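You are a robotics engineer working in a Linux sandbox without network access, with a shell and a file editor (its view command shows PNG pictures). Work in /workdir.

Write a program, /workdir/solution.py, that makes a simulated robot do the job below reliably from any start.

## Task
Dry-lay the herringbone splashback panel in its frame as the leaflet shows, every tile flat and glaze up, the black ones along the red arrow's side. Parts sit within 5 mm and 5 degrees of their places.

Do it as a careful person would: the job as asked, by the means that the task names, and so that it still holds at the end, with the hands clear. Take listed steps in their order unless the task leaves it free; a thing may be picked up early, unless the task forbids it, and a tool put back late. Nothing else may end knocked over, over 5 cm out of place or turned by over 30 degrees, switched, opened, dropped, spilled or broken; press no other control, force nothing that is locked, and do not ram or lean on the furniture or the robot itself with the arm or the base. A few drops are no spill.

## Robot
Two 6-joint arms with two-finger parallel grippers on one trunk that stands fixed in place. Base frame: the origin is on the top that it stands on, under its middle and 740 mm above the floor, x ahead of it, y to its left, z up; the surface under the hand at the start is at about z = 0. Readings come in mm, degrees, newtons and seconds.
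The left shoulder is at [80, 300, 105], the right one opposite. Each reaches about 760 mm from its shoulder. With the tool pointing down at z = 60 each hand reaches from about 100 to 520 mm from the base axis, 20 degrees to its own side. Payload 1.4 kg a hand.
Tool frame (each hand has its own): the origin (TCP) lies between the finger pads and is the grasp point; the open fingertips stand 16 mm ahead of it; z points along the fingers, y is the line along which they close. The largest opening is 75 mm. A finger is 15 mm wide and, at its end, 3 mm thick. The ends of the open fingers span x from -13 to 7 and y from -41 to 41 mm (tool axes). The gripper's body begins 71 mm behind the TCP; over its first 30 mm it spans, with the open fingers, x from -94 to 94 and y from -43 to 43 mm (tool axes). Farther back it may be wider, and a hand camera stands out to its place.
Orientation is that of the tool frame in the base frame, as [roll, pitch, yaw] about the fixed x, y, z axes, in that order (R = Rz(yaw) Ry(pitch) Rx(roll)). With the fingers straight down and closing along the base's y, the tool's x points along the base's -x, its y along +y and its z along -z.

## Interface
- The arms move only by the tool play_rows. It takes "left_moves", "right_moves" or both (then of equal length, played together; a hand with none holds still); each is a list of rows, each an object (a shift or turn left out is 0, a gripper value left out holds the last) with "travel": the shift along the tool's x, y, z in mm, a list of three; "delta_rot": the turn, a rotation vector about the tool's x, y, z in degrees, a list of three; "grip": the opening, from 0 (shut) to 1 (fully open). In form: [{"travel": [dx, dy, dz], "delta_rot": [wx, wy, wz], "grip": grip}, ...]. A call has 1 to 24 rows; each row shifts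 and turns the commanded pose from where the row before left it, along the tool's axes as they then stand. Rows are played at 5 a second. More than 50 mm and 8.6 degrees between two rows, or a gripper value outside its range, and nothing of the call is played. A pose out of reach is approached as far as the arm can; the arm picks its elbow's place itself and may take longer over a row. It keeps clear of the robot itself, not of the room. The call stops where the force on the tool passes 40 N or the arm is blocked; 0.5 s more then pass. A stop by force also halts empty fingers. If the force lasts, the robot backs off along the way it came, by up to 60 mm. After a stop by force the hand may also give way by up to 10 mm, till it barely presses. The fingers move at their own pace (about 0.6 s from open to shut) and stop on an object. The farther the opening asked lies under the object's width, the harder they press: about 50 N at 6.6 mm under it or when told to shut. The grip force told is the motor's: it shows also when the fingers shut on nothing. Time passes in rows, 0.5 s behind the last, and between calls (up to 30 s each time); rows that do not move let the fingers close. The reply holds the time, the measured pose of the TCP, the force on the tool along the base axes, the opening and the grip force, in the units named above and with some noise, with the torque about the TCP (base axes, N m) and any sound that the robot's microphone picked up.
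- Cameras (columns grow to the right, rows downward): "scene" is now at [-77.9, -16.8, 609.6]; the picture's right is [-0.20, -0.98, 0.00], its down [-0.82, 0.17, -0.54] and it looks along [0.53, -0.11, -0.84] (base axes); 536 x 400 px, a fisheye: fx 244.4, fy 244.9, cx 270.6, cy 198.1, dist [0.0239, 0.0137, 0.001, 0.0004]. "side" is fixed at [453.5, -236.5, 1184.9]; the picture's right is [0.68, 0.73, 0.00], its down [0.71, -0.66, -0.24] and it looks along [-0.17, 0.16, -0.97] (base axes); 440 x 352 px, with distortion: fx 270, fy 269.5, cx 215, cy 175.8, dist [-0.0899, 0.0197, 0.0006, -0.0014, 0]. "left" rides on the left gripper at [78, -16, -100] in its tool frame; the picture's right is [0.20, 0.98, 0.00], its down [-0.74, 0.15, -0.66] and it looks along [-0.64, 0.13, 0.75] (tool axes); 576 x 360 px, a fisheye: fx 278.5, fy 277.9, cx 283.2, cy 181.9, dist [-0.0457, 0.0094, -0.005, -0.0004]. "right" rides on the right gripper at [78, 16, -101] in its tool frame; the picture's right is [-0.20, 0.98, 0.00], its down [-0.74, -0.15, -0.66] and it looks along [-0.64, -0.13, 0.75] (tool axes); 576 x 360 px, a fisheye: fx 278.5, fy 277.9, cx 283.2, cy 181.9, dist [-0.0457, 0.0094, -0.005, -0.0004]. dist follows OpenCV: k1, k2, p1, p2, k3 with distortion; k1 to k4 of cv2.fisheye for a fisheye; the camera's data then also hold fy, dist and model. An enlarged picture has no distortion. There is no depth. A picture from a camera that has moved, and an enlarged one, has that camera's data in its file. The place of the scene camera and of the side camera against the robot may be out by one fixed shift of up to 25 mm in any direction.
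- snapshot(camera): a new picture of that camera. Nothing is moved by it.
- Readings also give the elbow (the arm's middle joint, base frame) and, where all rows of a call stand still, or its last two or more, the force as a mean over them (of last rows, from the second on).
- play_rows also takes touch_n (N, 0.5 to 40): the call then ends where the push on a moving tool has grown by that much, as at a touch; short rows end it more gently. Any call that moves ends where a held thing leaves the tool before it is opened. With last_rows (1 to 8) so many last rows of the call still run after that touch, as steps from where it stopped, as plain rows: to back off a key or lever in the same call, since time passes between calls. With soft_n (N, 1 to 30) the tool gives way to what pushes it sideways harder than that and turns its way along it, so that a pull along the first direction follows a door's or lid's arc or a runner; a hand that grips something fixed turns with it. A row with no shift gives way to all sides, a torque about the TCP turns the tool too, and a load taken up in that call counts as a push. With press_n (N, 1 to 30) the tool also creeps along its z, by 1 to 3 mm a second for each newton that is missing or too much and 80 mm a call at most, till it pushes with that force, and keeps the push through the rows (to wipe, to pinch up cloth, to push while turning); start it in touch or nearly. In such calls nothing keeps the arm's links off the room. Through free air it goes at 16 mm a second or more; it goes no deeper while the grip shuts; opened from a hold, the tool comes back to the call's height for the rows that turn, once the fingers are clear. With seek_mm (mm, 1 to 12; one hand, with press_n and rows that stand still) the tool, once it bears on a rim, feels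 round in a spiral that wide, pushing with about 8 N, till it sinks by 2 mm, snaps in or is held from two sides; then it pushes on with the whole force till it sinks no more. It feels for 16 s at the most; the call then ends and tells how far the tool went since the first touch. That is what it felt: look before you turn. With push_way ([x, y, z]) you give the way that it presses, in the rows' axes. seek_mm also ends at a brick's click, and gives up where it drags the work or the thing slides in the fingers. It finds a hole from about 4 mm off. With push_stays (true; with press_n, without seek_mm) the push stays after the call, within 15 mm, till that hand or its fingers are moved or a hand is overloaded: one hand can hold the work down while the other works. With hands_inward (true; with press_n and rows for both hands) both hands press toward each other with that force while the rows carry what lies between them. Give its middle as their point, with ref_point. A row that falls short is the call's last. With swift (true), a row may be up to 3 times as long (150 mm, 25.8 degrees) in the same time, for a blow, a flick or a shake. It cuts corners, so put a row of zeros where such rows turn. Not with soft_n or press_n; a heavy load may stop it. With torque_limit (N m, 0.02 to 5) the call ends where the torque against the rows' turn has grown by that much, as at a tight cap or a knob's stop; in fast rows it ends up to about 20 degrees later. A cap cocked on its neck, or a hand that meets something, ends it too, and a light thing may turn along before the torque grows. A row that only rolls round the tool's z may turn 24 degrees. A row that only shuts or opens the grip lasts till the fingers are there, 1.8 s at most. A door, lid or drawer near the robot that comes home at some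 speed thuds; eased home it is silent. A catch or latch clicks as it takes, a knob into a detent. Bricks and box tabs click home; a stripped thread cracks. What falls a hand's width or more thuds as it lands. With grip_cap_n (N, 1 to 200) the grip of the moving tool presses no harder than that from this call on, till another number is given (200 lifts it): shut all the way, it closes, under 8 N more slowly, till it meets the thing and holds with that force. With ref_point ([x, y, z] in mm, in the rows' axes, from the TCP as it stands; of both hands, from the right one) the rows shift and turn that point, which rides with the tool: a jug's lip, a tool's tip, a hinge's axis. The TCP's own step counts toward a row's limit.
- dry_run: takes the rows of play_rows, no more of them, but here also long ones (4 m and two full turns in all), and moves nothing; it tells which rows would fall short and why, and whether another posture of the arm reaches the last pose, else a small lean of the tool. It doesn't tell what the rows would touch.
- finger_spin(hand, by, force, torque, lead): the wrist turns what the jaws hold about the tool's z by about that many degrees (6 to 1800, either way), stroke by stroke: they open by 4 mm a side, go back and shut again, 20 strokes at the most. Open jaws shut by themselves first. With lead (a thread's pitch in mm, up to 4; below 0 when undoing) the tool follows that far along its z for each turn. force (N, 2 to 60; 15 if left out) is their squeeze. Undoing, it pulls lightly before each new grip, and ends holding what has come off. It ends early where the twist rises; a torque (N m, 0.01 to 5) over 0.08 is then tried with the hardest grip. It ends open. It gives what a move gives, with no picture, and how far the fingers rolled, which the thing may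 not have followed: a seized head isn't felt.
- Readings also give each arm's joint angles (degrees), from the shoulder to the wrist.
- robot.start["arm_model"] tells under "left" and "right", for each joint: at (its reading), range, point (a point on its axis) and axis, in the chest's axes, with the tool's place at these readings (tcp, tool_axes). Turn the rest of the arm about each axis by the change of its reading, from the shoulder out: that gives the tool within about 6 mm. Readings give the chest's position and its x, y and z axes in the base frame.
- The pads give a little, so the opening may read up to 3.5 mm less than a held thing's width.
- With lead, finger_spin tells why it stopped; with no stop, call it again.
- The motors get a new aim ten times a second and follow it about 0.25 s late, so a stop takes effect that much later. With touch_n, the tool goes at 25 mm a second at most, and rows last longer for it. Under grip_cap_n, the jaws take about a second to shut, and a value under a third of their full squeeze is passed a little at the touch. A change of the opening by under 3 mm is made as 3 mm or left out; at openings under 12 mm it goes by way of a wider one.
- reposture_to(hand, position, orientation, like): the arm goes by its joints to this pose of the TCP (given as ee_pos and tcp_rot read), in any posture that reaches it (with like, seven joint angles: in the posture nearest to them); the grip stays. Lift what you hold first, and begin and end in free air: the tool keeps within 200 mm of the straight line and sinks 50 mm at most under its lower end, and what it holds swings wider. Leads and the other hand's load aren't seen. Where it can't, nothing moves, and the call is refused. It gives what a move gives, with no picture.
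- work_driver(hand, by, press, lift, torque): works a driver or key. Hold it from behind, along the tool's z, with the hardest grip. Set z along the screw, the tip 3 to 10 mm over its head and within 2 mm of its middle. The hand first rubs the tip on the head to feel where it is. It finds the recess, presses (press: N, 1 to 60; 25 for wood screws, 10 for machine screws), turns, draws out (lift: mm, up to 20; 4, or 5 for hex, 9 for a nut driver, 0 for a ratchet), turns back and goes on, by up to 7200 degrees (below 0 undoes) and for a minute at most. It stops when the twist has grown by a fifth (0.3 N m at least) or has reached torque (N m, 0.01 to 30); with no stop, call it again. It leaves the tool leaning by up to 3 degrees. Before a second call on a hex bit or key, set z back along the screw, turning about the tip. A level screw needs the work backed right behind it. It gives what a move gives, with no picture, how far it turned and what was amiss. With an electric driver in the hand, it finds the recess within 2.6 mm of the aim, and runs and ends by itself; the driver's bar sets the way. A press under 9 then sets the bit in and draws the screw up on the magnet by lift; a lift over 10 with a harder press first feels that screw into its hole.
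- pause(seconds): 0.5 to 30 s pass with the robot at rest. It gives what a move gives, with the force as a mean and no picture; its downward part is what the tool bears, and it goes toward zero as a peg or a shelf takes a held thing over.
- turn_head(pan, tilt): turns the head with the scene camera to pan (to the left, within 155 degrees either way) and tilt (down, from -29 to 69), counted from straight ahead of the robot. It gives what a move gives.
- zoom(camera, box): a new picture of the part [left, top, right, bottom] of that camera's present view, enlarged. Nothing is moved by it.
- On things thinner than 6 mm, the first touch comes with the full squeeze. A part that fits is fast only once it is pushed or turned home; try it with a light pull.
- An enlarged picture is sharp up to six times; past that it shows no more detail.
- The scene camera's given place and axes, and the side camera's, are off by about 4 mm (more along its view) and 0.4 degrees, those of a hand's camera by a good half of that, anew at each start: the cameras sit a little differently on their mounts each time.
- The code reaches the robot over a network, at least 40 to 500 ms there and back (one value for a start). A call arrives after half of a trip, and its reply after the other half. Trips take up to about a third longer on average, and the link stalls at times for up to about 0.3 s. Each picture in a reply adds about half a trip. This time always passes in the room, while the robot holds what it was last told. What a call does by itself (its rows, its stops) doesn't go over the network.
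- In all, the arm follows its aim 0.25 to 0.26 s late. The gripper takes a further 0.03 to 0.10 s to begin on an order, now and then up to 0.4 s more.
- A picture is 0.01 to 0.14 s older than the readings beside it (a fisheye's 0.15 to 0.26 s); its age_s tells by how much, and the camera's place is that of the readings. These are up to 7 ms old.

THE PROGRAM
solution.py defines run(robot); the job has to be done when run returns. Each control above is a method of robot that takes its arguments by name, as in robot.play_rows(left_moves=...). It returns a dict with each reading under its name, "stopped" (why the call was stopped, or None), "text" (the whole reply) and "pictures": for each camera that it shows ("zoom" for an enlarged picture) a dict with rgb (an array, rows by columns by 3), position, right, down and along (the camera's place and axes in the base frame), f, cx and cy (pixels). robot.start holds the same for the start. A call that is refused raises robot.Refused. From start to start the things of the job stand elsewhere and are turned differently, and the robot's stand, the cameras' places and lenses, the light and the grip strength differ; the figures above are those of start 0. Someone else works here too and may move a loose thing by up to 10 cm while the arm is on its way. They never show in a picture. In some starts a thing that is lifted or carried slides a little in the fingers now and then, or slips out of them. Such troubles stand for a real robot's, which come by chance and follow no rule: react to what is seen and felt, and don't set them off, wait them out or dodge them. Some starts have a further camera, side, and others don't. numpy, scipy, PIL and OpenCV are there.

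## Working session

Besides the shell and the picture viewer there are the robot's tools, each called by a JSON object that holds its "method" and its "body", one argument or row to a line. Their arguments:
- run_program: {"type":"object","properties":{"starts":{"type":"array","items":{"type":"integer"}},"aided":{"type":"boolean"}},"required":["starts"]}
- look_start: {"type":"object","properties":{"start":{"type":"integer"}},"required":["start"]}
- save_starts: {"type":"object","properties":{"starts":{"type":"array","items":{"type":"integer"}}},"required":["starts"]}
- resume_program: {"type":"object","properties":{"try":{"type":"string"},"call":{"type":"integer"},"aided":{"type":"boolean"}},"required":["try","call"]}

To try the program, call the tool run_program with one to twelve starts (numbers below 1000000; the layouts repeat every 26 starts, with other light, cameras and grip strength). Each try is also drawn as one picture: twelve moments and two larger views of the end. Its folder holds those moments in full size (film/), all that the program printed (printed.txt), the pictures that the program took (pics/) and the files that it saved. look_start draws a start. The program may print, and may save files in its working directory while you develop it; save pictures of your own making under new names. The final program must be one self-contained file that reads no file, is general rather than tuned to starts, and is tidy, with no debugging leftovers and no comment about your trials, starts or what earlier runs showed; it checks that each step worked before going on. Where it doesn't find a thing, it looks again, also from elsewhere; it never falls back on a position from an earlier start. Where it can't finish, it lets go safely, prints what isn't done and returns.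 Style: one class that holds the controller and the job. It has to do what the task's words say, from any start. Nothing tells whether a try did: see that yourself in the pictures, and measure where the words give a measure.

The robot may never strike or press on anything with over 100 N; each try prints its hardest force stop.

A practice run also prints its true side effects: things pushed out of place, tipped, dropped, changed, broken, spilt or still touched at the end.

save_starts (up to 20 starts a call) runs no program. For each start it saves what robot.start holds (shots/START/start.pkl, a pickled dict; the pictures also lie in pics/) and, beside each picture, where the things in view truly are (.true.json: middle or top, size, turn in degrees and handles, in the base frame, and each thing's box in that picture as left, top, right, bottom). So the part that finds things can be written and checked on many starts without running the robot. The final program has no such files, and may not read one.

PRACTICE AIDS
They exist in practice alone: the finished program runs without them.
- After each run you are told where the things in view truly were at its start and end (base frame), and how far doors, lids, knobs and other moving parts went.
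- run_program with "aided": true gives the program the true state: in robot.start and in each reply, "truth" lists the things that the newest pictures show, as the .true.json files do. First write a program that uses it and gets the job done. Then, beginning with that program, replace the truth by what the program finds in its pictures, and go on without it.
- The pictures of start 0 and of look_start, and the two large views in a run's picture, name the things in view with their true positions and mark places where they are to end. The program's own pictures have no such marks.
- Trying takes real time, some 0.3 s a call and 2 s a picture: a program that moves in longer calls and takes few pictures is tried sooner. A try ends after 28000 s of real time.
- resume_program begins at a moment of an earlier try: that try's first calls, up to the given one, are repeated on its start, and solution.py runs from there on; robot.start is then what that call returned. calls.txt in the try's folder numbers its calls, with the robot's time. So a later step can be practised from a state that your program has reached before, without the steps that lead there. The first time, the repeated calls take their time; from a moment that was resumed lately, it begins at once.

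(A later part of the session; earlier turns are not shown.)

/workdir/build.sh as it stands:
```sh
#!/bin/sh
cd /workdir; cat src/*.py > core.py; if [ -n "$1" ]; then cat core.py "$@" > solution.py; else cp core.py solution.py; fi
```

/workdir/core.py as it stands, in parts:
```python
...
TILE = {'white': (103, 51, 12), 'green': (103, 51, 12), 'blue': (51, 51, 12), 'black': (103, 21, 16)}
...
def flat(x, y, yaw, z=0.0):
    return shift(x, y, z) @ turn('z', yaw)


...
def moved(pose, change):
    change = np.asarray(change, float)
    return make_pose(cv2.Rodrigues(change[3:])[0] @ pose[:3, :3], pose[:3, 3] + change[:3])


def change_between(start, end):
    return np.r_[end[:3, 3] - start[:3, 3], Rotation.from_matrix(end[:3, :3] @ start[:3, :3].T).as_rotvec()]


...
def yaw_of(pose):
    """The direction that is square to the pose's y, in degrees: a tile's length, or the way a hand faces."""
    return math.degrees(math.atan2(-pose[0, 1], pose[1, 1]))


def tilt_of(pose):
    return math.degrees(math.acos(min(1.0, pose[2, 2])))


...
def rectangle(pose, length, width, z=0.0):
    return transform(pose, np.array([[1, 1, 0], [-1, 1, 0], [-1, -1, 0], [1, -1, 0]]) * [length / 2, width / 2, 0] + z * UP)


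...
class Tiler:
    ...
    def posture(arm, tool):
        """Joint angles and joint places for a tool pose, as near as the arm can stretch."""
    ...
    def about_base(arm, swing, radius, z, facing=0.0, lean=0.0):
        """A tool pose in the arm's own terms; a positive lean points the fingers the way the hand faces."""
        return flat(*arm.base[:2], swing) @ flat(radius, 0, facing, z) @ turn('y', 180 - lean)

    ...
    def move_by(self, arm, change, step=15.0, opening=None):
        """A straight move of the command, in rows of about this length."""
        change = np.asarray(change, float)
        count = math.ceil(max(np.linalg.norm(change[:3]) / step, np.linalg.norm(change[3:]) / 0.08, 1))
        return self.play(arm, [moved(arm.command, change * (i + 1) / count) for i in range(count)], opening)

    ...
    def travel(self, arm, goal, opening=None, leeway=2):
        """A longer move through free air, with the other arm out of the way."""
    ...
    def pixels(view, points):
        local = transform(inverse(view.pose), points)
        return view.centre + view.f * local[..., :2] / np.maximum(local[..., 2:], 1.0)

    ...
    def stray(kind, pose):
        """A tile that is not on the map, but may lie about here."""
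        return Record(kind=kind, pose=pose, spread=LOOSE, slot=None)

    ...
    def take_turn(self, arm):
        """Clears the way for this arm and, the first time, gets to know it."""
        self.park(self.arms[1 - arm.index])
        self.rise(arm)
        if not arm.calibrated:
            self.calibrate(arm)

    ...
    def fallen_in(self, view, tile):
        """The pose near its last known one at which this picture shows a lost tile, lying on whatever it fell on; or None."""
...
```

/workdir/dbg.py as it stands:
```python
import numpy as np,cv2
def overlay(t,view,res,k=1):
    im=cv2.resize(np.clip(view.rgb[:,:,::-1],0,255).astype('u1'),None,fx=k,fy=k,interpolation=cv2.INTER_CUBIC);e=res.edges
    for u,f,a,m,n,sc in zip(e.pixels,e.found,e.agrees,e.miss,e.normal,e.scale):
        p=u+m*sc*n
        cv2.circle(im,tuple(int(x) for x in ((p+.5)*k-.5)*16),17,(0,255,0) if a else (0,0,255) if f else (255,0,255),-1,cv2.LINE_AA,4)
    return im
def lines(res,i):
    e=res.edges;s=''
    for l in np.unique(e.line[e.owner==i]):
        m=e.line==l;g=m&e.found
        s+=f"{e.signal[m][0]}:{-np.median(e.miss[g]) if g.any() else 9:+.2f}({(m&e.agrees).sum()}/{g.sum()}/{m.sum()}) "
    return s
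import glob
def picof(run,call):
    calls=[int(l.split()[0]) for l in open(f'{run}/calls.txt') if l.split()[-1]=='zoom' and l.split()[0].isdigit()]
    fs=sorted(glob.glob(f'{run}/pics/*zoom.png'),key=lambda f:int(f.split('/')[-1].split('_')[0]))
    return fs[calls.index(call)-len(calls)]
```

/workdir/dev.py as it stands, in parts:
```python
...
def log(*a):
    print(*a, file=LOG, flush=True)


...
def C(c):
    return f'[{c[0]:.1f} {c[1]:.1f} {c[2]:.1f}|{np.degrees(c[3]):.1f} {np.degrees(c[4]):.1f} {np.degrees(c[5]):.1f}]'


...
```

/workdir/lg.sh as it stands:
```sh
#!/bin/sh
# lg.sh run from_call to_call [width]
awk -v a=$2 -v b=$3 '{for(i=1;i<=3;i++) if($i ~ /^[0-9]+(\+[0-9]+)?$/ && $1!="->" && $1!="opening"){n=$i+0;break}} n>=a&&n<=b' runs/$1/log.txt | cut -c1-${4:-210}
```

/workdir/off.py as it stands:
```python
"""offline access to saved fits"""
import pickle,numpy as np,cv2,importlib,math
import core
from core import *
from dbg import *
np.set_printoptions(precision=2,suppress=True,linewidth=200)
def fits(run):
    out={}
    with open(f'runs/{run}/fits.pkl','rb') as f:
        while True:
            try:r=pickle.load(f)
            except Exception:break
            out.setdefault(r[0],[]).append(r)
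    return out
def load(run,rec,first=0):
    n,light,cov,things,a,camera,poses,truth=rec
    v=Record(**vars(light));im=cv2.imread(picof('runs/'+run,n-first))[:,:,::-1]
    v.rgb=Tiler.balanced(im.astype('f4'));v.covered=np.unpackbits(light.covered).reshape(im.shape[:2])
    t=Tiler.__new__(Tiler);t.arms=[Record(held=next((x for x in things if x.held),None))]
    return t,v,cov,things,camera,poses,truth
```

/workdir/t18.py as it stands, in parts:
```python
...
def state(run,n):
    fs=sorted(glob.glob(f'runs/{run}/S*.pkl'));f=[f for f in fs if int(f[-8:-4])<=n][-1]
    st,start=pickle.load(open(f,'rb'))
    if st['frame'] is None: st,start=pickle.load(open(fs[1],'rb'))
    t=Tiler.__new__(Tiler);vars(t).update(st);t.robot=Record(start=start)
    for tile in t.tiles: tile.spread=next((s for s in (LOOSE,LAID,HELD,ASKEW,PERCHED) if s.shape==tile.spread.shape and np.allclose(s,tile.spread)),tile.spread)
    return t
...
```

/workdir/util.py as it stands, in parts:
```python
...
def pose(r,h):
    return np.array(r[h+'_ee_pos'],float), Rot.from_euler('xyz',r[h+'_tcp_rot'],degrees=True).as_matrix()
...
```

```bash
cd /workdir && head -12 runs/031_start9/moves.txt | cut -c1-230; head -8 runs/031_start9/log.txt | cut -c1-200
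```

```text
271 l 13 [139.5 277.8 -48.1] [  0.1  -1.2 -67.4] pos [120.5, 493.5, 104.7] [-179.0, 0.9, -112.0] q [-72.5, -6.1, 0.0, 114.8, 70.5, 88.9, -4.5] F [-0.2, 0.1, -0.2] w 60.6
272 r 22 [-33.8 468.4  59.7] [ -4.2   2.9 -35.4] pos [519.4, -186.4, 68.6] [175.5, 3.1, 143.4] q [9.7, 53.5, 0.0, 39.3, 81.8, 89.1, 46.3] F [-13.2, -2.1, -5.0] w 62.6
274 r 3 [-8.6 10.9 21.9] [-0.9 -0.9 -0.4] pos [532.9, -181.7, 47.0] [175.4, 3.4, 143.5] q [10.0, 58.2, 0.0, 35.4, 80.7, 89.3, 46.4] F [-10.0, -0.7, -3.1] w 62.6
275 r 2 [ 4.1 -4.5  2.6] [ 0.9  0.8 -0.1] pos [520.3, -184.9, 40.3] [177.5, 1.3, 143.7] q [9.9, 57.4, 0.0, 38.5, 81.3, 89.2, 46.2] F [-10.0, -2.1, -2.1] w 62.6
276 r 2 [-3.5  4.6 -1.6] [-0.9 -1.  -0. ] pos [527.7, -182.0, 45.3] [176.2, 2.8, 143.9] q [10.1, 57.7, 0.0, 36.7, 80.9, 89.3, 46.2] F [-12.7, -2.9, -3.0] w 62.6
277 r 4 [ 0.6 -2.  12.8] [0.2 0.3 0.3] pos [526.0, -182.2, 30.2] [176.7, 2.2, 143.9] q [10.1, 57.4, 0.0, 40.8, 77.9, 89.3, 46.2] F [13.4, 1.2, 1.9] w 62.6
278 r 1 [-1.2  0.2 -1.5] [-0.2 -0.2  0.2] pos [527.5, -183.2, 33.0] [176.3, 2.5, 143.7] q [10.0, 57.1, 0.0, 40.7, 77.7, 89.2, 46.2] F [13.5, 2.4, 1.5] w 62.6
280 r 2 [ 1.9 -2.1  4.3] [0.8 0.5 0.5] pos [523.6, -184.6, 27.1] [177.2, 1.7, 143.0] q [9.9, 57.1, 0.0, 42.2, 77.5, 89.3, 46.8] F [-9.8, -0.9, -1.8] w 62.6
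282 r 1 [0. 0. 0.] [0. 0. 0.] pos [525.0, -183.5, 28.2] [176.9, 2.0, 143.0] q [10.0, 57.2, 0.0, 41.7, 77.5, 89.3, 46.9] F [3.9, 0.9, 1.8] w 50.2
283 r 3 [ -0.6   0.8 -16. ] [0. 0. 0.] pos [527.7, -183.0, 44.4] [176.3, 2.5, 143.0] q [10.0, 57.8, 0.0, 36.7, 81.0, 89.3, 46.9] F [-7.8, -0.8, -2.5] w 50.2
285 r 3 [ -0.7   1.1 -20. ] [0. 0. 0.] pos [565.5, -177.3, 61.9] [169.7, 8.6, 142.3] q [9.9, 60.3, 0.0, 28.1, 78.2, 89.3, 46.9] F [-15.0, -2.3, -8.2] w 50.2
286 r 1 [-0.7  1.7 -3.5] [-0.8 -0.5 -0.1] pos [556.6, -176.6, 59.3] [171.2, 7.3, 142.7] q [10.1, 59.9, 0.0, 29.4, 79.3, 89.3, 47.0] F [-6.2, -1.3, -6.1] w 50.2
=== 270 t=0 blue tile (column 3, row 2)
pick 270 right blue(531.3,-188.9,0.0|57.5) (531.3,-188.9,0.0|-32.5) 0
  look 273 r tr=1 d[-2.7 -2.8 -6.0|-0.1 1.3 -0.3] sd[2.3 2.4 0.9] n=73/88 foc=1.00 (535.2,-189.4,0.0|-32.5) moved[3.8 -0.5 0.0|0.0 -0.0 0.0] est-true [14.2 -2.4  0. ] -0.5
  settle 274+2 ok=1 miss[-0.7 -0.9 -2.0|0.0 0.3 -0.2] lead[-0.8 -0.3  0.4]
  settle 276+2 ok=1 miss[-0.3 0.2 -0.8|-0.1 0.1 -0.0] lead[-0.3 -0.6  1.4]
  look 279 r tr=1 d[0.0 0.7 3.1|0.2 -0.8 0.4] sd[2.1 2.2 0.6] n=88/88 foc=1.00 (533.1,-189.3,0.0|-32.6) moved[-2.1 0.1 -0.0|0.0 0.0 -0.1] est-true [12.1 -2.3  0. ] -0.6
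  settle 279+1 ok=1 miss[1.5 0.9 1.1|0.0 -0.2 0.2] lead[1.1 0.3 2.8]
  look 281 r tr=1 d[0.8 0.7 1.9|0.1 -0.5 0.1] sd[2.1 2.1 0.6] n=88/88 foc=1.00 (532.1,-189.7,-0.0|-32.7) moved[-1.0 -0.3 -0.0|0.0 0.0 -0.0] est-true [11.1 -2.7 -0. ] -0.7
```

```bash
cd /workdir && cat > x5.py <<'E'
RESUME = '030_start9/S0270.pkl'
def job(t):
    arm = t.arms[1]
    t.take_turn(arm)
    log('error', np.degrees(arm.error[:10]))
    arm.error[:] = 0
    for facing in (-46, 0, 46):
        t.travel(arm, t.about_base(arm, 12, 440, 90, facing), 60, leeway=99)
        for radius in (450, 460, 470, 475, 480, 485, 480, 470, 460, 450):
            goal = t.about_base(arm, 12, radius, 90, facing)
            t.move_by(arm, change_between(arm.command, goal), 5)
            r = t.robot.last
            log(facing, radius, 'ik', np.degrees(t.posture(arm, goal).angles), 'q', np.array(r['right_joint angles'])[[1, 3, 4, 5, 6]], 'F', r['right_force'], C(change_between(goal, arm.reading)))
            if radius == 485 and facing == -46:
                log(r['text'])
E
./build.sh dev.py x5.py
```

```text
(no output)
```

{"method": "resume_program", "body": {
  "try": "030_start9",
  "call": 270
}}

```text
start 9: the program ran to its end; ended at 450 s after 15 calls; force stops 0; side effects: none; picture: runs/032_start9/film.png
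truly, at the start (base frame, mm): black pencil tile middle [161.0, 194.0, 8.0], turned -88.0 degrees; black pencil tile middle [394.0, -240.0, 8.0], turned -178.0 degrees; black pencil tile middle [94.0, 664.0, 8.0], turned -133.0 degrees; square blue tile middle [521.0, -187.0, 6.0], turned 148.0 degrees; white tile middle [384.0, -68.0, 6.0], turned -15.0 degrees; white tile middle [351.0, 31.0, 6.0], turned 10.0 degrees; square blue tile middle [582.0, -105.0, 6.0], turned 77.0 degrees; green tile middle [408.0, 703.0, 6.0], turned -22.0 degrees; green tile middle [365.0, 482.0, 6.0], turned -136.0 degrees; green tile middle [241.0, 645.0, 6.0], turned 2.0 degrees; green tile middle [213.0, 569.0, 6.0], turned 1.0 degrees; white tile middle [190.0, -225.0, 6.0], turned -91.0 degrees; white tile middle [223.0, -65.0, 6.0], turned 19.0 degrees; white tile middle [181.0, 35.0, 6.0], turned 179.0 degrees; square blue tile middle [535.0, 576.0, 6.0], turned -54.0 degrees; square blue tile middle [496.0, 454.0, 6.0], turned 125.0 degrees
truly, at the end (base frame, mm): black pencil tile middle [425.0, 355.0, 17.0], turned 90.0 degrees; black pencil tile middle [424.0, 251.0, 17.0], turned -90.0 degrees; black pencil tile middle [423.0, 147.0, 17.0], turned 90.0 degrees; square blue tile middle [521.0, -187.0, 6.0], turned 148.0 degrees; white tile middle [384.0, -68.0, 6.0], turned -15.0 degrees; white tile middle [311.0, 380.0, 15.0], turned 0.0 degrees; square blue tile middle [582.0, -105.0, 6.0], turned 77.0 degrees; green tile middle [408.0, 703.0, 6.0], turned -22.0 degrees; green tile middle [365.0, 482.0, 6.0], turned -136.0 degrees; green tile middle [241.0, 645.0, 6.0], turned 2.0 degrees; green tile middle [213.0, 569.0, 6.0], turned 1.0 degrees; white tile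 middle [190.0, -225.0, 6.0], turned -91.0 degrees; white tile middle [362.0, 328.0, 15.0], turned -180.0 degrees; white tile middle [181.0, 35.0, 6.0], turned 179.0 degrees; square blue tile middle [535.0, 576.0, 6.0], turned -54.0 degrees; square blue tile middle [388.0, 381.0, 15.0], turned -180.0 degrees
Traceback (most recent call last):
  File "solution.py", line 1935, in run
    job(t)
    ~~~^^^
  File "solution.py", line 1953, in job
    t.travel(arm, t.about_base(arm, 12, 440, 90, facing), 60, leeway=99)
    ~~~~~~~~^^^^^^^^^^^^^^^^^^^^^^^^^^^^^^^^^^^^^^^^^^^^^^^^^^^^^^^^^^^^
  File "solution.py", line 410, in travel
    raise RuntimeError(f'the {arm.name} arm did not get where it was sent')
RuntimeError: the right arm did not get where it was sent
calls 285 time 450.1 real 15 done 6 {}
```

```bash
cd /workdir && cut -c1-220 runs/032_start9/log.txt | grep -v END
```

```text
error [ 0.3  0.2  0.4  2.5  0.6 -3.7 -0.3  0.4  0.5  0. ]
   !! 272 None [('right hand out of reach,', 'row 21 (row 21: joint 4 at its end (1 is at the shoulder); short by 5.0 mm and 0.0 degrees')]
   !! 273 None [('right hand out of reach,', 'row 1 (row 1: joint 4 at its end (1 is at the shoulder); short by 5.0 mm and 4.0 degrees)')]
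-46 450 ik [ 8.2 58.3 25.3 96.3  0.  42.2] q [48.8 44.  83.4 89.9 41.9] F [1.8, 0.5, -1.0] [1.0 -1.6 -5.1|0.6 -3.7 0.1]
   !! 274 None [('right hand out of reach,', 'row 1 (row 1: joint 4 at its end (1 is at the shoulder); short by 4.0 mm and 1.0 degrees)')]
-46 460 ik [  8.3  64.5  13.8 101.8   0.   42.3] q [48.5 44.4 83.4 89.8 41.9] F [-13.3, -1.4, -5.9] [-9.9 -3.3 -4.6|0.7 -3.6 0.1]
   !! 275 None [('right hand out of reach,', 'row 1 (row 1: joint 4 at its end (1 is at the shoulder); short by 4.0 mm and 1.0 degrees)')]
-46 470 ik [  8.4  64.9  13.8 101.3   0.   42.4] q [48.6 44.1 83.3 89.9 42. ] F [-7.7, -0.6, -3.4] [-18.7 -5.3 -3.7|0.7 -4.0 0.1]
   !! 276 None [('right hand out of reach,', 'row 1 (row 1: joint 4 at its end (1 is at the shoulder); short by 5.0 mm and 1.0 degrees)')]
-46 475 ik [  8.4  65.2  13.8 101.1   0.   42.4] q [48.5 44.1 83.3 89.9 41.9] F [-4.6, -0.6, -2.6] [-23.6 -6.6 -3.6|0.7 -4.0 0.1]
   !! 277 None [('right hand out of reach,', 'row 1 (row 1: joint 4 at its end (1 is at the shoulder); short by 4.0 mm and 1.0 degrees)')]
-46 480 ik [  8.5  65.4  13.8 100.9   0.   42.5] q [49.1 43.3 83.2 89.9 42. ] F [-6.0, -0.8, -3.5] [-25.4 -6.7 -4.4|0.8 -4.4 0.1]
   !! 278 None [('right hand out of reach,', 'row 1 (row 1: joint 4 at its end (1 is at the shoulder); short by 4.0 mm and 1.0 degrees)')]
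-46 485 ik [  8.5  65.6  13.8 100.6   0.   42.5] q [49.1 43.3 83.2 89.9 42. ] F [-0.8, 0.1, -1.6] [-30.5 -7.7 -4.7|0.8 -4.2 0.1]
time: 438.1
left_ee_pos: [120.1, 492.8, 104.7]
left_tcp_rot: [-178.9, 0.7, -112.1]
left_force: [-0.1, 0.3, -0.8]
left_wrist_torque: [0.03, 0.06, 0.0]
left_width: 60.6
left_grasp_force: 0.1
left_joint angles: [-72.6, -6.1, 0.0, 114.9, 70.6, 88.9, -4.7]
left_elbow: [58.0, 291.8, 368.0]
right_ee_pos: [503.9, -207.0, 85.3]
right_tcp_rot: [177.0, 3.1, 146.0]
right_force: [-0.8, 0.1, -1.6]
right_wrist_torque: [0.08, -0.5, -0.01]
right_width: 59.4
right_grasp_force: 0.1
right_joint angles: [8.0, 49.1, 0.0, 43.3, 83.2, 89.9, 42.0]
right_elbow: [276.8, -269.0, 277.9]
right hand out of reach, approached as far as the arm can: row 1 (row 1: joint 4 at its end (1 is at the shoulder); short by 4.0 mm and 1.0 degrees)
right joints allow a turn about the tool's z of: [70.0, 0.0]
chest position: [0.0, -0.1, 105.1]
chest axes: [[1.0, 0.0, 0.0], [0.0, 1.0, 0.0], [0.0, 0.0, 1.0]]
head pan, tilt: [-0.1, 68.8]
   !! 279 None [('right hand out of reach,', 'row 1 (row 1: joint 4 at its end (1 is at the shoulder); short by 4.0 mm and 1.0 degrees)')]
-46 480 ik [  8.5  65.4  13.8 100.9   0.   42.5] q [49.2 43.4 83.2 89.9 42. ] F [-1.4, 0.4, -0.9] [-25.6 -6.2 -5.6|0.8 -4.2 0.1]
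   !! 280 None [('right hand out of reach,', 'row 1 (row 1: joint 4 at its end (1 is at the shoulder); short by 4.0 mm and 1.0 degrees)')]
-46 470 ik [  8.4  64.9  13.8 101.3   0.   42.4] q [49.2 43.4 83.2 89.9 42. ] F [-2.8, -0.3, -0.9] [-15.7 -4.3 -5.6|0.8 -4.2 0.1]
   !! 281 None [('right hand out of reach,', 'row 1 (row 1: joint 4 at its end (1 is at the shoulder); short by 4.0 mm and 2.0 degrees)')]
-46 460 ik [  8.3  64.5  13.8 101.8   0.   42.3] q [49.2 43.4 83.2 89.9 42. ] F [-2.9, -1.5, -2.2] [-5.9 -2.2 -5.6|0.8 -4.2 0.1]
   !! 282 None [('right hand out of reach,', 'row 1 (row 1: joint 4 at its end (1 is at the shoulder); short by 3.0 mm and 2.0 degrees)')]
-46 450 ik [ 8.2 58.3 25.3 96.3  0.  42.2] q [49.7 43.2 83.1 89.7 42.4] F [-12.8, -2.7, -4.7] [4.3 0.0 -8.8|0.8 -3.8 -0.3]
   !! 283 None [('right hand out of reach,', 'row 15 (row 15: joint 4 at its end (1 is at the shoulder); short by 8.0 mm and 0.0 degrees')]
   !! 284 None [('right hand out of reach,', 'row 8 (row 8: joint 4 at its end (1 is at the shoulder); short by 26.0 mm and 0.0 degrees)')]
   !! 285 None [('right hand out of reach,', 'row 1 (row 1: joint 4 at its end (1 is at the shoulder); short by 24.0 mm and 0.0 degrees)')]
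Traceback (most recent call last):
  File "solution.py", line 1935, in run
    job(t)
    ~~~^^^
  File "solution.py", line 1953, in job
    t.travel(arm, t.about_base(arm, 12, 440, 90, facing), 60, leeway=99)
    ~~~~~~~~^^^^^^^^^^^^^^^^^^^^^^^^^^^^^^^^^^^^^^^^^^^^^^^^^^^^^^^^^^^^
  File "solution.py", line 410, in travel
    raise RuntimeError(f'the {arm.name} arm did not get where it was sent')
RuntimeError: the right arm did not get where it was sent

frame (331.2,245.6,-0.0|0.2)
```

```bash
cd /workdir && cat > x5.py <<'E'
RESUME = '030_start9/S0270.pkl'
def job(t):
    for arm, sw in ((t.arms[1], 12), (t.arms[0], 50)):
        t.take_turn(arm)
        log('error', np.degrees(arm.error[:10]))
        arm.error[:] = 0
        for facing, radius, z in ((-46, 330, 110), (-46, 480, 70), (0, 480, 70)):
            t.travel(arm, t.about_base(arm, sw, radius, z, facing, 12), 60, leeway=99)
            base = t.about_base(arm, sw, radius, z, facing, 0)
            axis = t.posture(arm, base).across
            last = 0
            for tilt in np.arange(-14, 14, 0.25):
                goal = moved(base, np.r_[0, 0, 0, axis * math.radians(tilt)])
                q = np.degrees(t.posture(arm, goal).angles)
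                if q[3] > 87: break
                if q[3] < max(72, last + 3): continue
                last = q[3]
                t.move_by(arm, change_between(arm.command, goal), 5)
                r = t.robot.last
                log(arm.name[0], facing, radius, 'ik', q[1:4], 'q', np.array(r[arm.name + '_joint angles'])[[1, 3, 4]], 'F', r[arm.name + '_force'], r[arm.name + '_wrist_torque'])
E
./build.sh dev.py x5.py
```

```text
(no output)
```

{"method": "resume_program", "body": {
  "try": "030_start9",
  "call": 270
}}

```text
start 9: the program ran to its end; ended at 484 s after 39 calls; force stops 0; side effects: none; picture: runs/033_start9/film.png
truly, at the start (base frame, mm): black pencil tile middle [161.0, 194.0, 8.0], turned -88.0 degrees; black pencil tile middle [394.0, -240.0, 8.0], turned -178.0 degrees; black pencil tile middle [94.0, 664.0, 8.0], turned -133.0 degrees; square blue tile middle [521.0, -187.0, 6.0], turned 148.0 degrees; white tile middle [384.0, -68.0, 6.0], turned -15.0 degrees; white tile middle [351.0, 31.0, 6.0], turned 10.0 degrees; square blue tile middle [582.0, -105.0, 6.0], turned 77.0 degrees; green tile middle [408.0, 703.0, 6.0], turned -22.0 degrees; green tile middle [365.0, 482.0, 6.0], turned -136.0 degrees; green tile middle [241.0, 645.0, 6.0], turned 2.0 degrees; green tile middle [213.0, 569.0, 6.0], turned 1.0 degrees; white tile middle [190.0, -225.0, 6.0], turned -91.0 degrees; white tile middle [223.0, -65.0, 6.0], turned 19.0 degrees; white tile middle [181.0, 35.0, 6.0], turned 179.0 degrees; square blue tile middle [535.0, 576.0, 6.0], turned -54.0 degrees; square blue tile middle [496.0, 454.0, 6.0], turned 125.0 degrees
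truly, at the end (base frame, mm): black pencil tile middle [425.0, 355.0, 17.0], turned 90.0 degrees; black pencil tile middle [424.0, 251.0, 17.0], turned -90.0 degrees; black pencil tile middle [423.0, 147.0, 17.0], turned 90.0 degrees; square blue tile middle [521.0, -187.0, 6.0], turned 148.0 degrees; white tile middle [384.0, -68.0, 6.0], turned -15.0 degrees; white tile middle [311.0, 380.0, 15.0], turned 0.0 degrees; square blue tile middle [582.0, -105.0, 6.0], turned 77.0 degrees; green tile middle [408.0, 703.0, 6.0], turned -22.0 degrees; green tile middle [365.0, 482.0, 6.0], turned -136.0 degrees; green tile middle [241.0, 645.0, 6.0], turned 2.0 degrees; green tile middle [213.0, 569.0, 6.0], turned 1.0 degrees; white tile middle [190.0, -225.0, 6.0], turned -91.0 degrees; white tile middle [362.0, 328.0, 15.0], turned -180.0 degrees; white tile middle [181.0, 35.0, 6.0], turned 179.0 degrees; square blue tile middle [535.0, 576.0, 6.0], turned -54.0 degrees; square blue tile middle [388.0, 381.0, 15.0], turned -180.0 degrees
calls 309 time 484.3 real 28 done 6 {}
```

```bash
cd /workdir && cut -c1-150 runs/033_start9/log.txt | grep -v END
```

```text
error [ 0.3  0.2  0.4  2.5  0.6 -3.7 -0.3  0.4  0.5  0. ]
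r -46 330 ik [17.2 87.8 72.2] q [17.2 88.  72. ] F [-2.0, 0.3, -1.5] [-0.05, -0.02, -0.04]
r -46 330 ik [19.6 84.9 75.2] q [19.5 85.3 74.9] F [-2.6, -0.2, -0.8] [0.0, 0.0, -0.03]
r -46 330 ik [22.1 81.9 78.3] q [22.  82.1 78.2] F [-8.1, -0.8, -3.1] [-0.06, -0.04, -0.03]
r -46 330 ik [24.5 78.9 81.3] q [24.4 79.2 81. ] F [-2.8, -0.1, -1.3] [0.0, 0.0, -0.05]
r -46 330 ik [27.  75.9 84.4] q [27.  75.9 84.3] F [3.5, -0.1, 0.9] [-0.09, 0.0, -0.01]
r -46 480 ik [47.8 49.1 72.3] q [48.4 48.9 72.6] F [10.3, 1.9, 2.3] [-0.05, 0.09, -0.02]
r -46 480 ik [50.3 44.6 75.8] q [49.8 45.2 75.4] F [-11.1, -1.9, -2.7] [0.01, -0.06, 0.02]
r -46 480 ik [52.7 40.2 79.1] q [52.3 41.3 78.4] F [-7.6, -2.0, -2.5] [-0.01, -0.07, -0.04]
r -46 480 ik [55.5 35.  82.7] q [55.  36.3 80.9] F [4.3, 0.4, -0.7] [-0.01, -0.1, 0.02]
r -46 480 ik [58.3 29.8 86.2] q [57.5 31.  79.7] F [-12.5, -1.3, -5.1] [0.13, -0.71, -0.01]
r 0 480 ik [49.8 45.1 72.6] q [50.2 45.1 72.7] F [7.8, 1.2, 2.2] [0.0, 0.1, 0.07]
r 0 480 ik [52.2 40.8 75.8] q [51.7 41.7 75.3] F [-14.0, -2.8, -3.3] [-0.03, -0.09, 0.04]
r 0 480 ik [54.9 35.7 79.4] q [54.5 36.7 78.8] F [-1.2, -1.0, -1.2] [-0.02, -0.02, 0.03]
r 0 480 ik [57.6 30.6 82.8] q [57.5 31.7 79.8] F [11.6, 3.0, 2.2] [0.0, -0.14, -0.07]
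r 0 480 ik [60.2 25.5 86. ] q [59.3 27.5 78. ] F [-11.8, -3.9, -4.9] [0.17, -0.81, -0.02]
error [-0.1  0.3 -0.   1.  -0.6  0.   0.2  0.  -0.  -0.1]
l -46 330 ik [17.2 87.8 72.2] q [17.  88.5 71.8] F [-3.6, -2.5, -1.2] [0.01, -0.11, -0.04]
l -46 330 ik [19.6 84.9 75.2] q [19.4 85.8 74.5] F [3.0, 3.8, 2.3] [0.01, 0.02, -0.06]
l -46 330 ik [22.1 81.9 78.3] q [21.6 83.1 77.4] F [-1.6, -1.3, -0.9] [0.04, -0.01, -0.01]
l -46 330 ik [24.5 78.9 81.3] q [24.  80.1 80.6] F [-1.7, -1.9, -0.7] [0.04, 0.01, 0.01]
l -46 330 ik [27.  75.9 84.4] q [26.7 76.7 83.9] F [-5.7, -5.6, -2.4] [-0.01, -0.08, 0.0]
l -46 480 ik [47.8 49.1 72.3] q [48.2 49.7 72.1] F [-6.3, -7.0, -3.3] [0.0, -0.05, 0.02]
l -46 480 ik [50.3 44.6 75.8] q [49.6 46.4 74.6] F [-10.4, -8.7, -3.4] [0.0, -0.08, -0.08]
l -46 480 ik [52.7 40.2 79.1] q [51.6 42.7 77.4] F [-3.2, -2.8, -0.2] [0.0, -0.02, -0.02]
l -46 480 ik [55.5 35.  82.7] q [54.3 37.6 81.3] F [-3.9, -3.1, -1.7] [0.05, 0.04, -0.01]
l -46 480 ik [58.3 29.8 86.2] q [56.2 34.  83.7] F [5.3, 4.4, 1.9] [-0.05, 0.0, -0.06]
l 0 480 ik [49.8 45.1 72.6] q [49.7 45.7 72.2] F [1.5, 1.1, 0.2] [-0.03, -0.02, -0.03]
l 0 480 ik [52.2 40.8 75.8] q [50.8 42.2 74.7] F [-4.3, -4.2, -1.4] [-0.01, -0.05, 0.01]
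l 0 480 ik [54.9 35.7 79.4] q [53.9 36.8 78.5] F [-8.1, -9.9, -3.3] [0.07, 0.02, -0.07]
l 0 480 ik [57.6 30.6 82.8] q [55.6 33.6 80.9] F [-9.6, -9.6, -3.8] [0.05, -0.01, -0.03]
l 0 480 ik [60.2 25.5 86. ] q [59.  26.9 85. ] F [5.0, 5.9, 0.6] [-0.06, 0.02, 0.02]
frame (331.2,245.6,-0.0|0.2)
```

```bash
cd /workdir && grep -n -E "CHECK|^offs" runs/030_start8/log.txt runs/030_start10/log.txt runs/030_start14/log.txt runs/030_start13/log.txt| cut -c1-170; n=$(grep -m1 CHECK runs/030_start8/log.txt | awk '{print $2}'); ./lg.sh 030_start8 $n 935 230 | grep -v -E "settle|opening" | sed -e 's/ sd\[[^]]*\]//' -e 's/ moved\[[^]]*\]//' | head -48
```

```text
runs/030_start8/log.txt:592:=== 888 t=1060 CHECK
runs/030_start8/log.txt:613:offs 0.3 0.8 0.3 0.7 2.1 1.2 1.5 2.0 3.2 2.1 3.1 2.3 2.0 3.4 1.7 2.7
runs/030_start10/log.txt:520:=== 804 t=1175 CHECK
runs/030_start10/log.txt:539:offs 1.1 1.9 1.4 1.8 1.0 0.9 1.1 1.5 2.0 2.5 2.4 1.2 2.5 1.2 2.2
runs/030_start14/log.txt:552:=== 834 t=1340 CHECK
runs/030_start14/log.txt:563:offs 1.0 0.5 2.8 0.7 2.5 1.5 1.3 1.0 1.6 2.8 3.2 2.6 1.8 0.9 2.3 1.6 2.3
runs/030_start14/log.txt:574:=== 872 t=1433 CHECK
runs/030_start14/log.txt:585:offs 0.3 2.0 1.5 1.1 1.3 1.1 1.0 1.2 2.1 2.2 1.9 2.9 2.3 1.4 1.7 2.1 2.3
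runs/030_start13/log.txt:575:=== 802 t=1182 CHECK
runs/030_start13/log.txt:582:offs 0.4 3.1 0.8 1.2 1.6 0.9 1.0 1.2 1.9 1.5 2.1 2.3 1.9 2.1 2.3 1.8 1.7
    look 888 r tr=1 d[-0.1 -0.3 -0.1|-0.1 -0.1 -0.1] n=640/756 foc=0.99 (234.1,-337.7,10.7|90.1 t1.4) est-true [ 1.1 15.1  1.7] 0.1 off[1.9 1.6 1.3|1.3 0.5 0.4]
  -> 16
=== 888 t=1060 CHECK
look 890 r tr=1 d[-0.6 -0.2 -0.1|0.1 -0.1 -0.0] n=724/870
sup fra0.98 blu0.00 gre0.75 gre0.06 gre1.00 gre0.67 blu0.68 gre0.69 blu0.75 bla0.57 bla0.55 whi1.00 whi1.00 whi1.00 whi1.00 whi1.00 blu0.77
look 892 r tr=1 d[0.1 -0.4 0.2|-0.2 -0.1 -0.0] n=576/694
sup fra0.95 blu0.58 gre0.50 gre0.00 gre0.54 gre0.73 blu0.98 gre0.53 blu0.62 bla0.56 bla0.00 whi1.00 whi1.00 whi1.00 whi0.50 blu0.00
look 894 r tr=1 d[-0.8 0.6 0.0|-0.0 -0.0 0.1] n=509/630
sup fra0.99 blu0.62 gre0.00 gre0.00 gre1.00 gre0.71 blu0.93 gre0.43 blu0.79 bla0.56 bla0.00 whi1.00 whi1.00 whi0.82 whi0.00
inspect 894 right green(286.8,-183.3,9.4|89.8)
  look 895 r tr=1 d[-0.0 0.1 0.0|-0.1 0.0 0.0] n=507/609 foc=0.71 (287.1,-183.1,11.6|89.9 t5.9) off[2.0 0.5 2.2|5.9 -0.4 0.2]
  look 897 r tr=1 d[1.0 -0.3 -0.3|-0.1 -0.2 -0.0] n=422/517 foc=0.95 (286.6,-183.2,11.8|89.8 t2.2) off[1.5 0.5 2.4|-0.2 -2.2 0.2]
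-> 15
look 899 r tr=1 d[-1.3 1.8 0.8|0.1 -0.2 0.2] n=679/817
sup fra1.00 blu0.93 gre1.00 gre0.00 gre0.64 gre1.00 blu1.00 gre0.77 blu0.52 bla0.60 bla0.66 bla0.64 whi1.00 whi1.00 whi1.00 whi1.00 whi0.81 blu0.00
inspect 899 right green(364.6,-287.0,9.4|91.7)
  look 900 r tr=1 d[0.1 -0.0 -0.1|0.0 0.0 -0.0] n=691/819 foc=0.00 (364.6,-287.0,9.4|91.7) est-true [-23.4  14.    0.4] 1.7 off[-23.8 1.3 -0.0|-0.0 0.0 2.0]
  look 902 r tr=1 d[0.5 -0.8 -0.0|-0.0 -0.0 -0.1] n=586/668 foc=0.00 (364.6,-287.0,9.4|91.7) est-true [-23.4  14.    0.4] 1.7 off[-23.8 1.3 -0.0|-0.0 0.0 2.0]
-> 15
look 904 r tr=1 d[-1.0 1.3 0.6|0.0 0.0 -0.0] n=545/622
sup fra0.91 blu0.00 gre0.00 gre0.69 blu0.75 gre0.81 blu0.96 bla0.00 bla0.75 bla0.64 whi1.00 whi1.00 whi1.00 whi1.00 whi1.00 blu1.00
look 906 r tr=1 d[0.0 -0.3 0.3|0.1 -0.1 0.0] n=449/491
sup fra1.00 blu0.95 gre0.70 gre0.25 blu0.00 gre1.00 blu0.77 bla0.84 bla1.00 bla0.75 whi1.00 whi1.00 whi1.00 whi0.00 whi0.00
offs 0.3 0.8 0.3 0.7 2.1 1.2 1.5 2.0 3.2 2.1 3.1 2.3 2.0 3.4 1.7 2.7
=== 906 t=1079 green tile (column 4, row 2)
find_lost 906 right
  look 908 r tr=1 d[-0.6 1.3 0.1|-0.1 -0.0 0.2] n=750/864
  sup fra1.00 blu1.00 gre1.00 gre0.56 gre1.00 blu0.98 gre0.91 blu0.52 bla0.60 bla0.66 bla0.71 whi1.00 whi1.00 whi1.00 whi1.00 whi1.00 blu0.25
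  fallen_in 908 namespace green(364.6,-287.0,9.4|91.7)
  -> (241.5,-187.7,20.6|89.8 t3.1)
  inspect 908 right green(241.5,-187.7,20.6|89.8 t3.1)
    look 909 r tr=1 d[-0.0 -0.0 0.0|-0.0 0.0 -0.0] n=679/805 foc=0.82 (240.3,-186.9,18.8|89.8 t2.2) est-true [  7.1 -42.    9.8] -0.2
    look 911 r tr=1 d[1.1 -0.9 -0.2|-0.2 -0.1 -0.1] n=437/506 foc=0.35 (234.9,-183.7,10.6|89.9 t1.9) est-true [  2.  -38.8   1.6] -0.1
  -> 15
-> blu(285.7,-365.6,9.4|89.7) gre(235.4,-183.7,9.4|89.9)
nudge 911 white(312.1,-312.8,9.4|-0.3) (312.1,-315.3,9.4|-0.3)
  drag 911 right white(312.1,-312.8,9.4|-0.3) (0.0,0.0,28.0|-92.6) [-0.  -2.5  0. ] True
    look 914 r tr=1 d[-0.5 -1.7 0.7|0.1 -0.1 0.2] n=529/574 foc=1.00 (312.1,-312.2,9.4|-0.3) est-true [ 1.1 14.8  0.4] -0.3 off[1.8 1.5 -0.0|0.0 0.0 0.1]
  inspect 921 right white(312.1,-314.9,9.4|-0.3)
    look 922 r tr=1 d[-0.0 -0.8 0.2|0.1 -0.0 -0.1] n=477/518 foc=1.00 (312.2,-312.2,9.2|-0.3 t0.6) est-true [ 1.2 14.9  0.2] -0.3 off[1.9 1.6 -0.2|-0.5 0.3 0.1]
  -> 15
=== 922 t=1102 green tile (column 4, row 2)
nudge 922 white(312.3,-312.0,9.4|-0.3) (312.3,-314.5,9.4|-0.3)
  drag 922 right white(312.3,-312.0,9.4|-0.3) (-0.0,0.0,28.0|-2.4) [-0.  -2.5  0. ] True
    look 924 r tr=1 d[1.5 0.1 0.2|-0.0 -0.2 -0.2] n=616/731 foc=1.00 (311.8,-312.5,9.4|-0.6) est-true [ 0.8 14.5  0.4] -0.6 off[1.5 1.3 -0.0|-0.0 0.0 -0.3]
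  inspect 932 right white(311.7,-315.2,9.4|-0.6)
    look 933 r tr=1 d[0.5 0.3 -0.0|0.1 -0.1 0.1] n=581/687 foc=1.00 (311.4,-312.5,9.6|-0.7 t1.3) est-true [ 0.5 14.4  0.6] -0.7 off[1.1 1.3 0.2|0.8 1.0 -0.3]
  -> 15
```

```bash
cd /workdir && ./lg.sh 030_start10 804 906 230 | grep -v -E "settle|opening" | sed -e 's/ sd\[[^]]*\]//' -e 's/ moved\[[^]]*\]//' -e 's/ d\[[^]]*\]//' | head -44; cat > t34.py <<'E'
from t18 import *
import sys
run=sys.argv[1];F=off.fits(run);x,y=map(float,sys.argv[2:4]);last=None
for n in sorted(F):
    _,_,_,things,_,camera,poses,_=F[n][0]
    for th,p in zip(things,poses):
        if th.kind==sys.argv[4] and math.dist(th.pose[:2,3],(x,y))<28 and not th.held and math.dist(p[:2,3],th.pose[:2,3])>2: print(n,th.pose[:2,3],p[:2,3],camera[:3,3])
E
python3 t34.py 030_start8 380 -287 green
```

```text
    look 804 r tr=1 n=647/782 foc=0.93 (224.1,-345.6,10.3|90.3 t1.5) est-true [-8.9  7.3  1.3] 0.3 off[1.7 1.4 0.9|1.5 0.3 0.5]
  -> 15
=== 804 t=1175 CHECK
look 806 r tr=1 n=720/875
sup fra0.90 whi1.00 blu1.00 gre0.64 gre0.69 gre0.60 gre0.00 gre0.91 blu0.00 whi1.00 blu0.75 bla0.21 whi1.00 whi1.00 whi1.00 bla0.38
look 808 r tr=1 n=396/430
sup fra1.00 gre0.97 gre0.93 gre0.00 blu0.93 blu0.00 whi1.00 blu0.95 bla0.54 whi1.00 whi0.00
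look 810 r tr=1 n=531/615
sup fra1.00 blu0.00 gre0.85 gre0.78 gre0.90 gre0.00 gre0.00 blu0.69 blu0.75 whi1.00 blu0.98 bla0.77 bla0.00 whi0.00 whi1.00 whi0.95
inspect 810 right green(276.7,-205.3,9.4|90.2)
  look 811 r tr=1 n=532/617 foc=0.00 (276.7,-205.3,9.4|90.2) est-true [-8.3 -8.3  0.4] 0.2 off[2.0 -14.3 -0.0|-0.0 -0.0 0.4]
  look 813 r tr=1 n=434/527 foc=0.12 (276.7,-205.3,9.4|90.2) est-true [-8.3 -8.3  0.4] 0.2 off[2.0 -14.3 -0.0|-0.0 -0.0 0.4]
-> 15
look 815 r tr=1 n=594/679
sup fra0.80 whi1.00 blu1.00 gre0.71 gre0.94 gre0.00 blu1.00 blu1.00 whi1.00 blu0.82 bla0.79 bla0.62 whi1.00 whi1.00 whi1.00 bla0.75
look 817 r tr=1 n=453/495
sup fra0.85 whi0.00 gre1.00 gre0.78 gre1.00 blu1.00 blu1.00 whi1.00 blu0.00 bla0.77 bla0.00 whi0.00 whi1.00 whi1.00 bla1.00
inspect 817 right black(415.4,-237.3,9.4|-90.1)
  look 818 r tr=1 n=452/494 foc=0.00 (415.4,-237.3,9.4|-90.1) est-true [-9.6 11.7  0.4] -0.1 off[-0.2 6.0 0.0|0.0 -0.0 0.0]
  look 820 r tr=1 n=531/587 foc=0.00 (415.4,-237.3,9.4|-90.1) est-true [-9.6 11.7  0.4] -0.1 off[-0.2 6.0 0.0|0.0 -0.0 0.0]
-> 15
offs 1.1 1.9 1.4 1.8 1.0 0.9 1.1 1.5 2.0 2.5 2.4 1.2 2.5 1.2 2.2
=== 820 t=1198 black tile (column 3, row 1)
find_lost 820 right
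  look 822 r tr=1 n=505/543
  sup fra0.91 whi0.00 gre1.00 gre0.77 gre1.00 blu1.00 blu1.00 whi1.00 blu0.25 bla0.79 whi0.00 whi1.00 whi1.00 bla0.79
  fallen_in 822 namespace black(415.4,-237.3,9.4|-90.1)
  -> None
  look 824 r tr=1 n=639/739
  sup fra0.74 whi0.25 blu0.00 gre0.97 gre0.73 gre0.78 gre0.00 blu0.86 blu0.77 whi1.00 blu1.00 bla0.70 whi0.91 whi1.00 whi1.00 bla0.96
  fallen_in 824 namespace black(415.4,-237.3,9.4|-90.1)
  -> (409.2,-244.1,21.0|-86.0 t7.0)
  inspect 824 right black(409.2,-244.1,21.0|-86.0 t7.0)
    look 825 r tr=1 n=671/728 foc=0.79 (409.1,-244.0,21.1|-86.0 t7.0) est-true [-16.    4.1  12. ] 4.0
    look 827 r tr=1 n=405/435 foc=0.75 (413.4,-242.7,21.3|-88.5 t7.0) est-true [-11.7   5.3  12.2] 1.5
  -> 15
-> bla(415.7,-345.6,9.4|-90.6) bla(413.4,-242.7,21.3|-88.5 t7.0)
=== 827 t=1209 black tile (column 3, row 1)
correct 827 black tile (column 3, row 1)
  nudge 827 black(413.4,-242.7,21.3|-88.5 t7.0) (415.4,-245.9,21.3|-88.5 t7.0)
    drag 827 right black(413.4,-242.7,21.3|-88.5 t7.0) (0.0,0.0,32.0|-174.0) [3.2 1.9 0. ] True
      look 829 r tr=1 n=610/675 foc=0.77 (415.1,-241.9,21.8|-88.2 t6.9) est-true [-10.    6.2  12.8] 1.8 off[-0.5 1.5 12.4|6.8 -0.8 2.0]
    inspect 835 right black(417.4,-245.5,9.4|-88.2)
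      look 836 r tr=1 n=508/588 foc=0.00 (417.4,-245.5,9.4|-88.2) est-true [-7.6  3.5  0.4] 1.8 off[1.8 -2.2 0.0|-0.0 -0.0 1.9]
361 [ 389.48 -286.75] [ 387.36 -287.42] [ 370.46 -373.85  172.02]
730 [ 388.75 -287.05] [ 378.86 -286.84] [ 145.16 -188.97  153.34]
736 [ 378.86 -286.84] [ 364.64 -286.98] [ 148.98 -189.5   145.05]
```

```bash
cd /workdir && cat > t35.py <<'E'
from t18 import *
import sys
def P(p): return None if p is None else f'({p[0,3]:.0f},{p[1,3]:.0f},{p[2,3]:.0f}|{yaw_of(p):.0f} t{tilt_of(p):.0f})'
run=sys.argv[1];F=off.fits(run);kind=sys.argv[2];x,y=map(float,sys.argv[3:5]);ims=[]
for n in map(int,sys.argv[5:]):
    _,v,cov,things,camera,poses,tr=off.load(run,F[n][0]);v.pose=camera
    t=state(run,n+100)
    p=t.fallen_in(v,t.stray(kind,flat(x,y,0)));print(n,P(p))
    im=np.ascontiguousarray(np.clip(v.rgb[:,:,::-1],0,255).astype('u1'))
    if p is not None: cv2.polylines(im,[np.int32(t.pixels(v,rectangle(p,*TILE[kind])))],True,(0,0,255),1)
    ims.append(cv2.resize(im,None,fx=.7,fy=.7))
cv2.imwrite('pics/z.png',np.vstack([np.hstack(ims[i:i+2]) for i in range(0,len(ims),2)]))
E
python3 t35.py 030_start6 white 150 -440 673 766 768 772
```

```text
673 (239,-496,1|166 t1)
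766 (169,-423,14|35 t12)
768 (172,-420,14|35 t9)
772 (167,-424,13|35 t13)
```

View /workdir/pics/z.png

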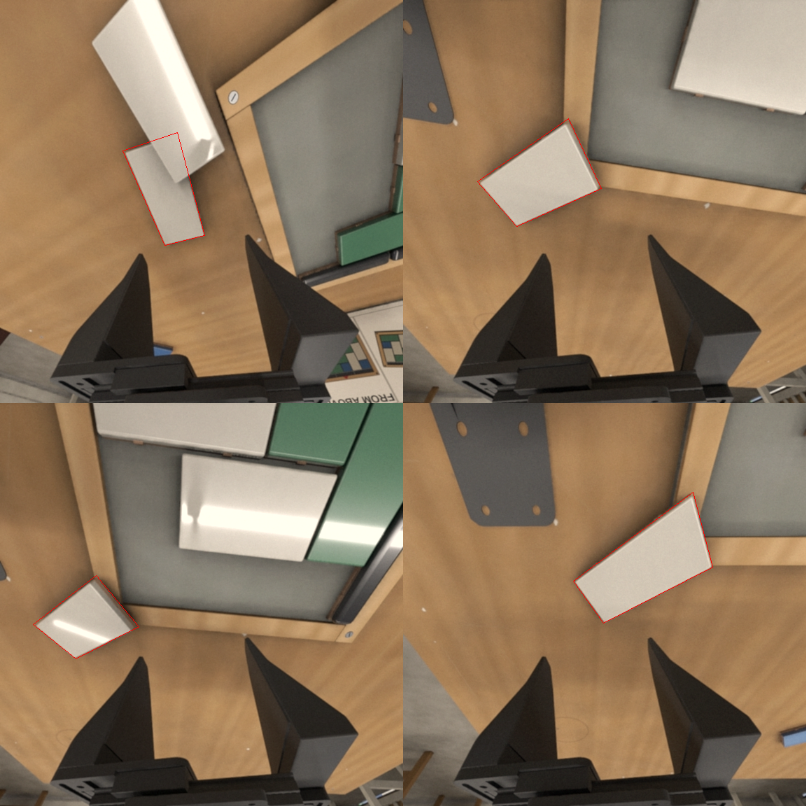

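```bash
cd /workdir && python3 - <<'E'
import off,math,glob
F=off.fits('030_start6')
for n in (668,673,675,679,682,686,727,766):
    if n in F:
        print(n,[{k:v for k,v in m.items() if k not in('name','box')} for m in F[n][0][7] if 'white' in m['name'] and math.dist(m['centre'][:2],(160,-450))<70], F[n][0][1].tool[:3,3])
# all odd heights of tiles in truth over the runs
import collections
for run in sorted(glob.glob('runs/02[68]_start*')+glob.glob('runs/030_start*')):
    run=run[5:];F=off.fits(run);seen={}
    for n in sorted(F):
        rec=F[n][0]
        if any(x.held for x in rec[3]):continue
        for m in rec[7]:
            if 'tile' in m['name']:
                z=m['centre'][2];ok=(8,17) if 'black' in m['name'] else (6,15)
                if z not in ok: seen.setdefault((m['name'][:8],z,tuple(m.get('size',()))),n)
    if seen:print(run,seen)
E
```

```text
668 [] [ 102.51 -482.46   35.86]
673 [{'centre': [173.0, -463.0, 15.0], 'size': [103.0, 51.0, 12.0], 'yaw': -177.0, 'tilt': 9, 'foot_top_z': [0.0, 30.0]}] [ 257.94 -477.79  110.62]
675 [{'centre': [173.0, -463.0, 15.0], 'size': [103.0, 51.0, 12.0], 'yaw': -177.0, 'tilt': 9, 'foot_top_z': [0.0, 30.0]}] [ 243.98 -496.15   66.63]
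679 [{'centre': [173.0, -463.0, 15.0], 'size': [103.0, 51.0, 12.0], 'yaw': -177.0, 'tilt': 9, 'foot_top_z': [0.0, 30.0]}] [ 243.1  -499.38   25.  ]
682 [{'centre': [169.0, -462.0, 22.0], 'size': [103.0, 51.0, 12.0], 'yaw': -177.0, 'tilt': 17, 'foot_top_z': [0.0, 45.0]}] [ 241.55 -497.66   34.84]
686 [{'centre': [163.0, -431.0, 17.0], 'size': [103.0, 51.0, 12.0], 'yaw': -145.0, 'tilt': 13, 'foot_top_z': [0.0, 35.0]}] [ 311.06 -328.53   63.99]
727 [{'centre': [163.0, -431.0, 17.0], 'size': [103.0, 51.0, 12.0], 'yaw': -145.0, 'tilt': 13, 'foot_top_z': [0.0, 35.0]}] [ 150.65 -400.69   99.14]
766 [{'centre': [163.0, -431.0, 17.0], 'size': [103.0, 51.0, 12.0], 'yaw': -145.0, 'tilt': 13, 'foot_top_z': [0.0, 35.0]}] [ 222.52 -445.15  100.64]
028_start20 {('green ti', 19.0, (103.0, 51.0, 12.0)): 437}
028_start5 {('green ti', 19.0, (103.0, 51.0, 12.0)): 372, ('square b', 21.0, (51.0, 51.0, 12.0)): 571, ('square b', 22.0, (51.0, 51.0, 12.0)): 620}
030_start12 {('square b', 22.0, (51.0, 51.0, 12.0)): 238, ('square b', 21.0, (51.0, 51.0, 12.0)): 763}
030_start13 {('green ti', 19.0, (103.0, 51.0, 12.0)): 767}
030_start14 {('square b', 21.0, (51.0, 51.0, 12.0)): 651}
030_start25 {('green ti', 21.0, (103.0, 51.0, 12.0)): 341}
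030_start6 {('white ti', 17.0, (103.0, 51.0, 12.0)): 708}
```

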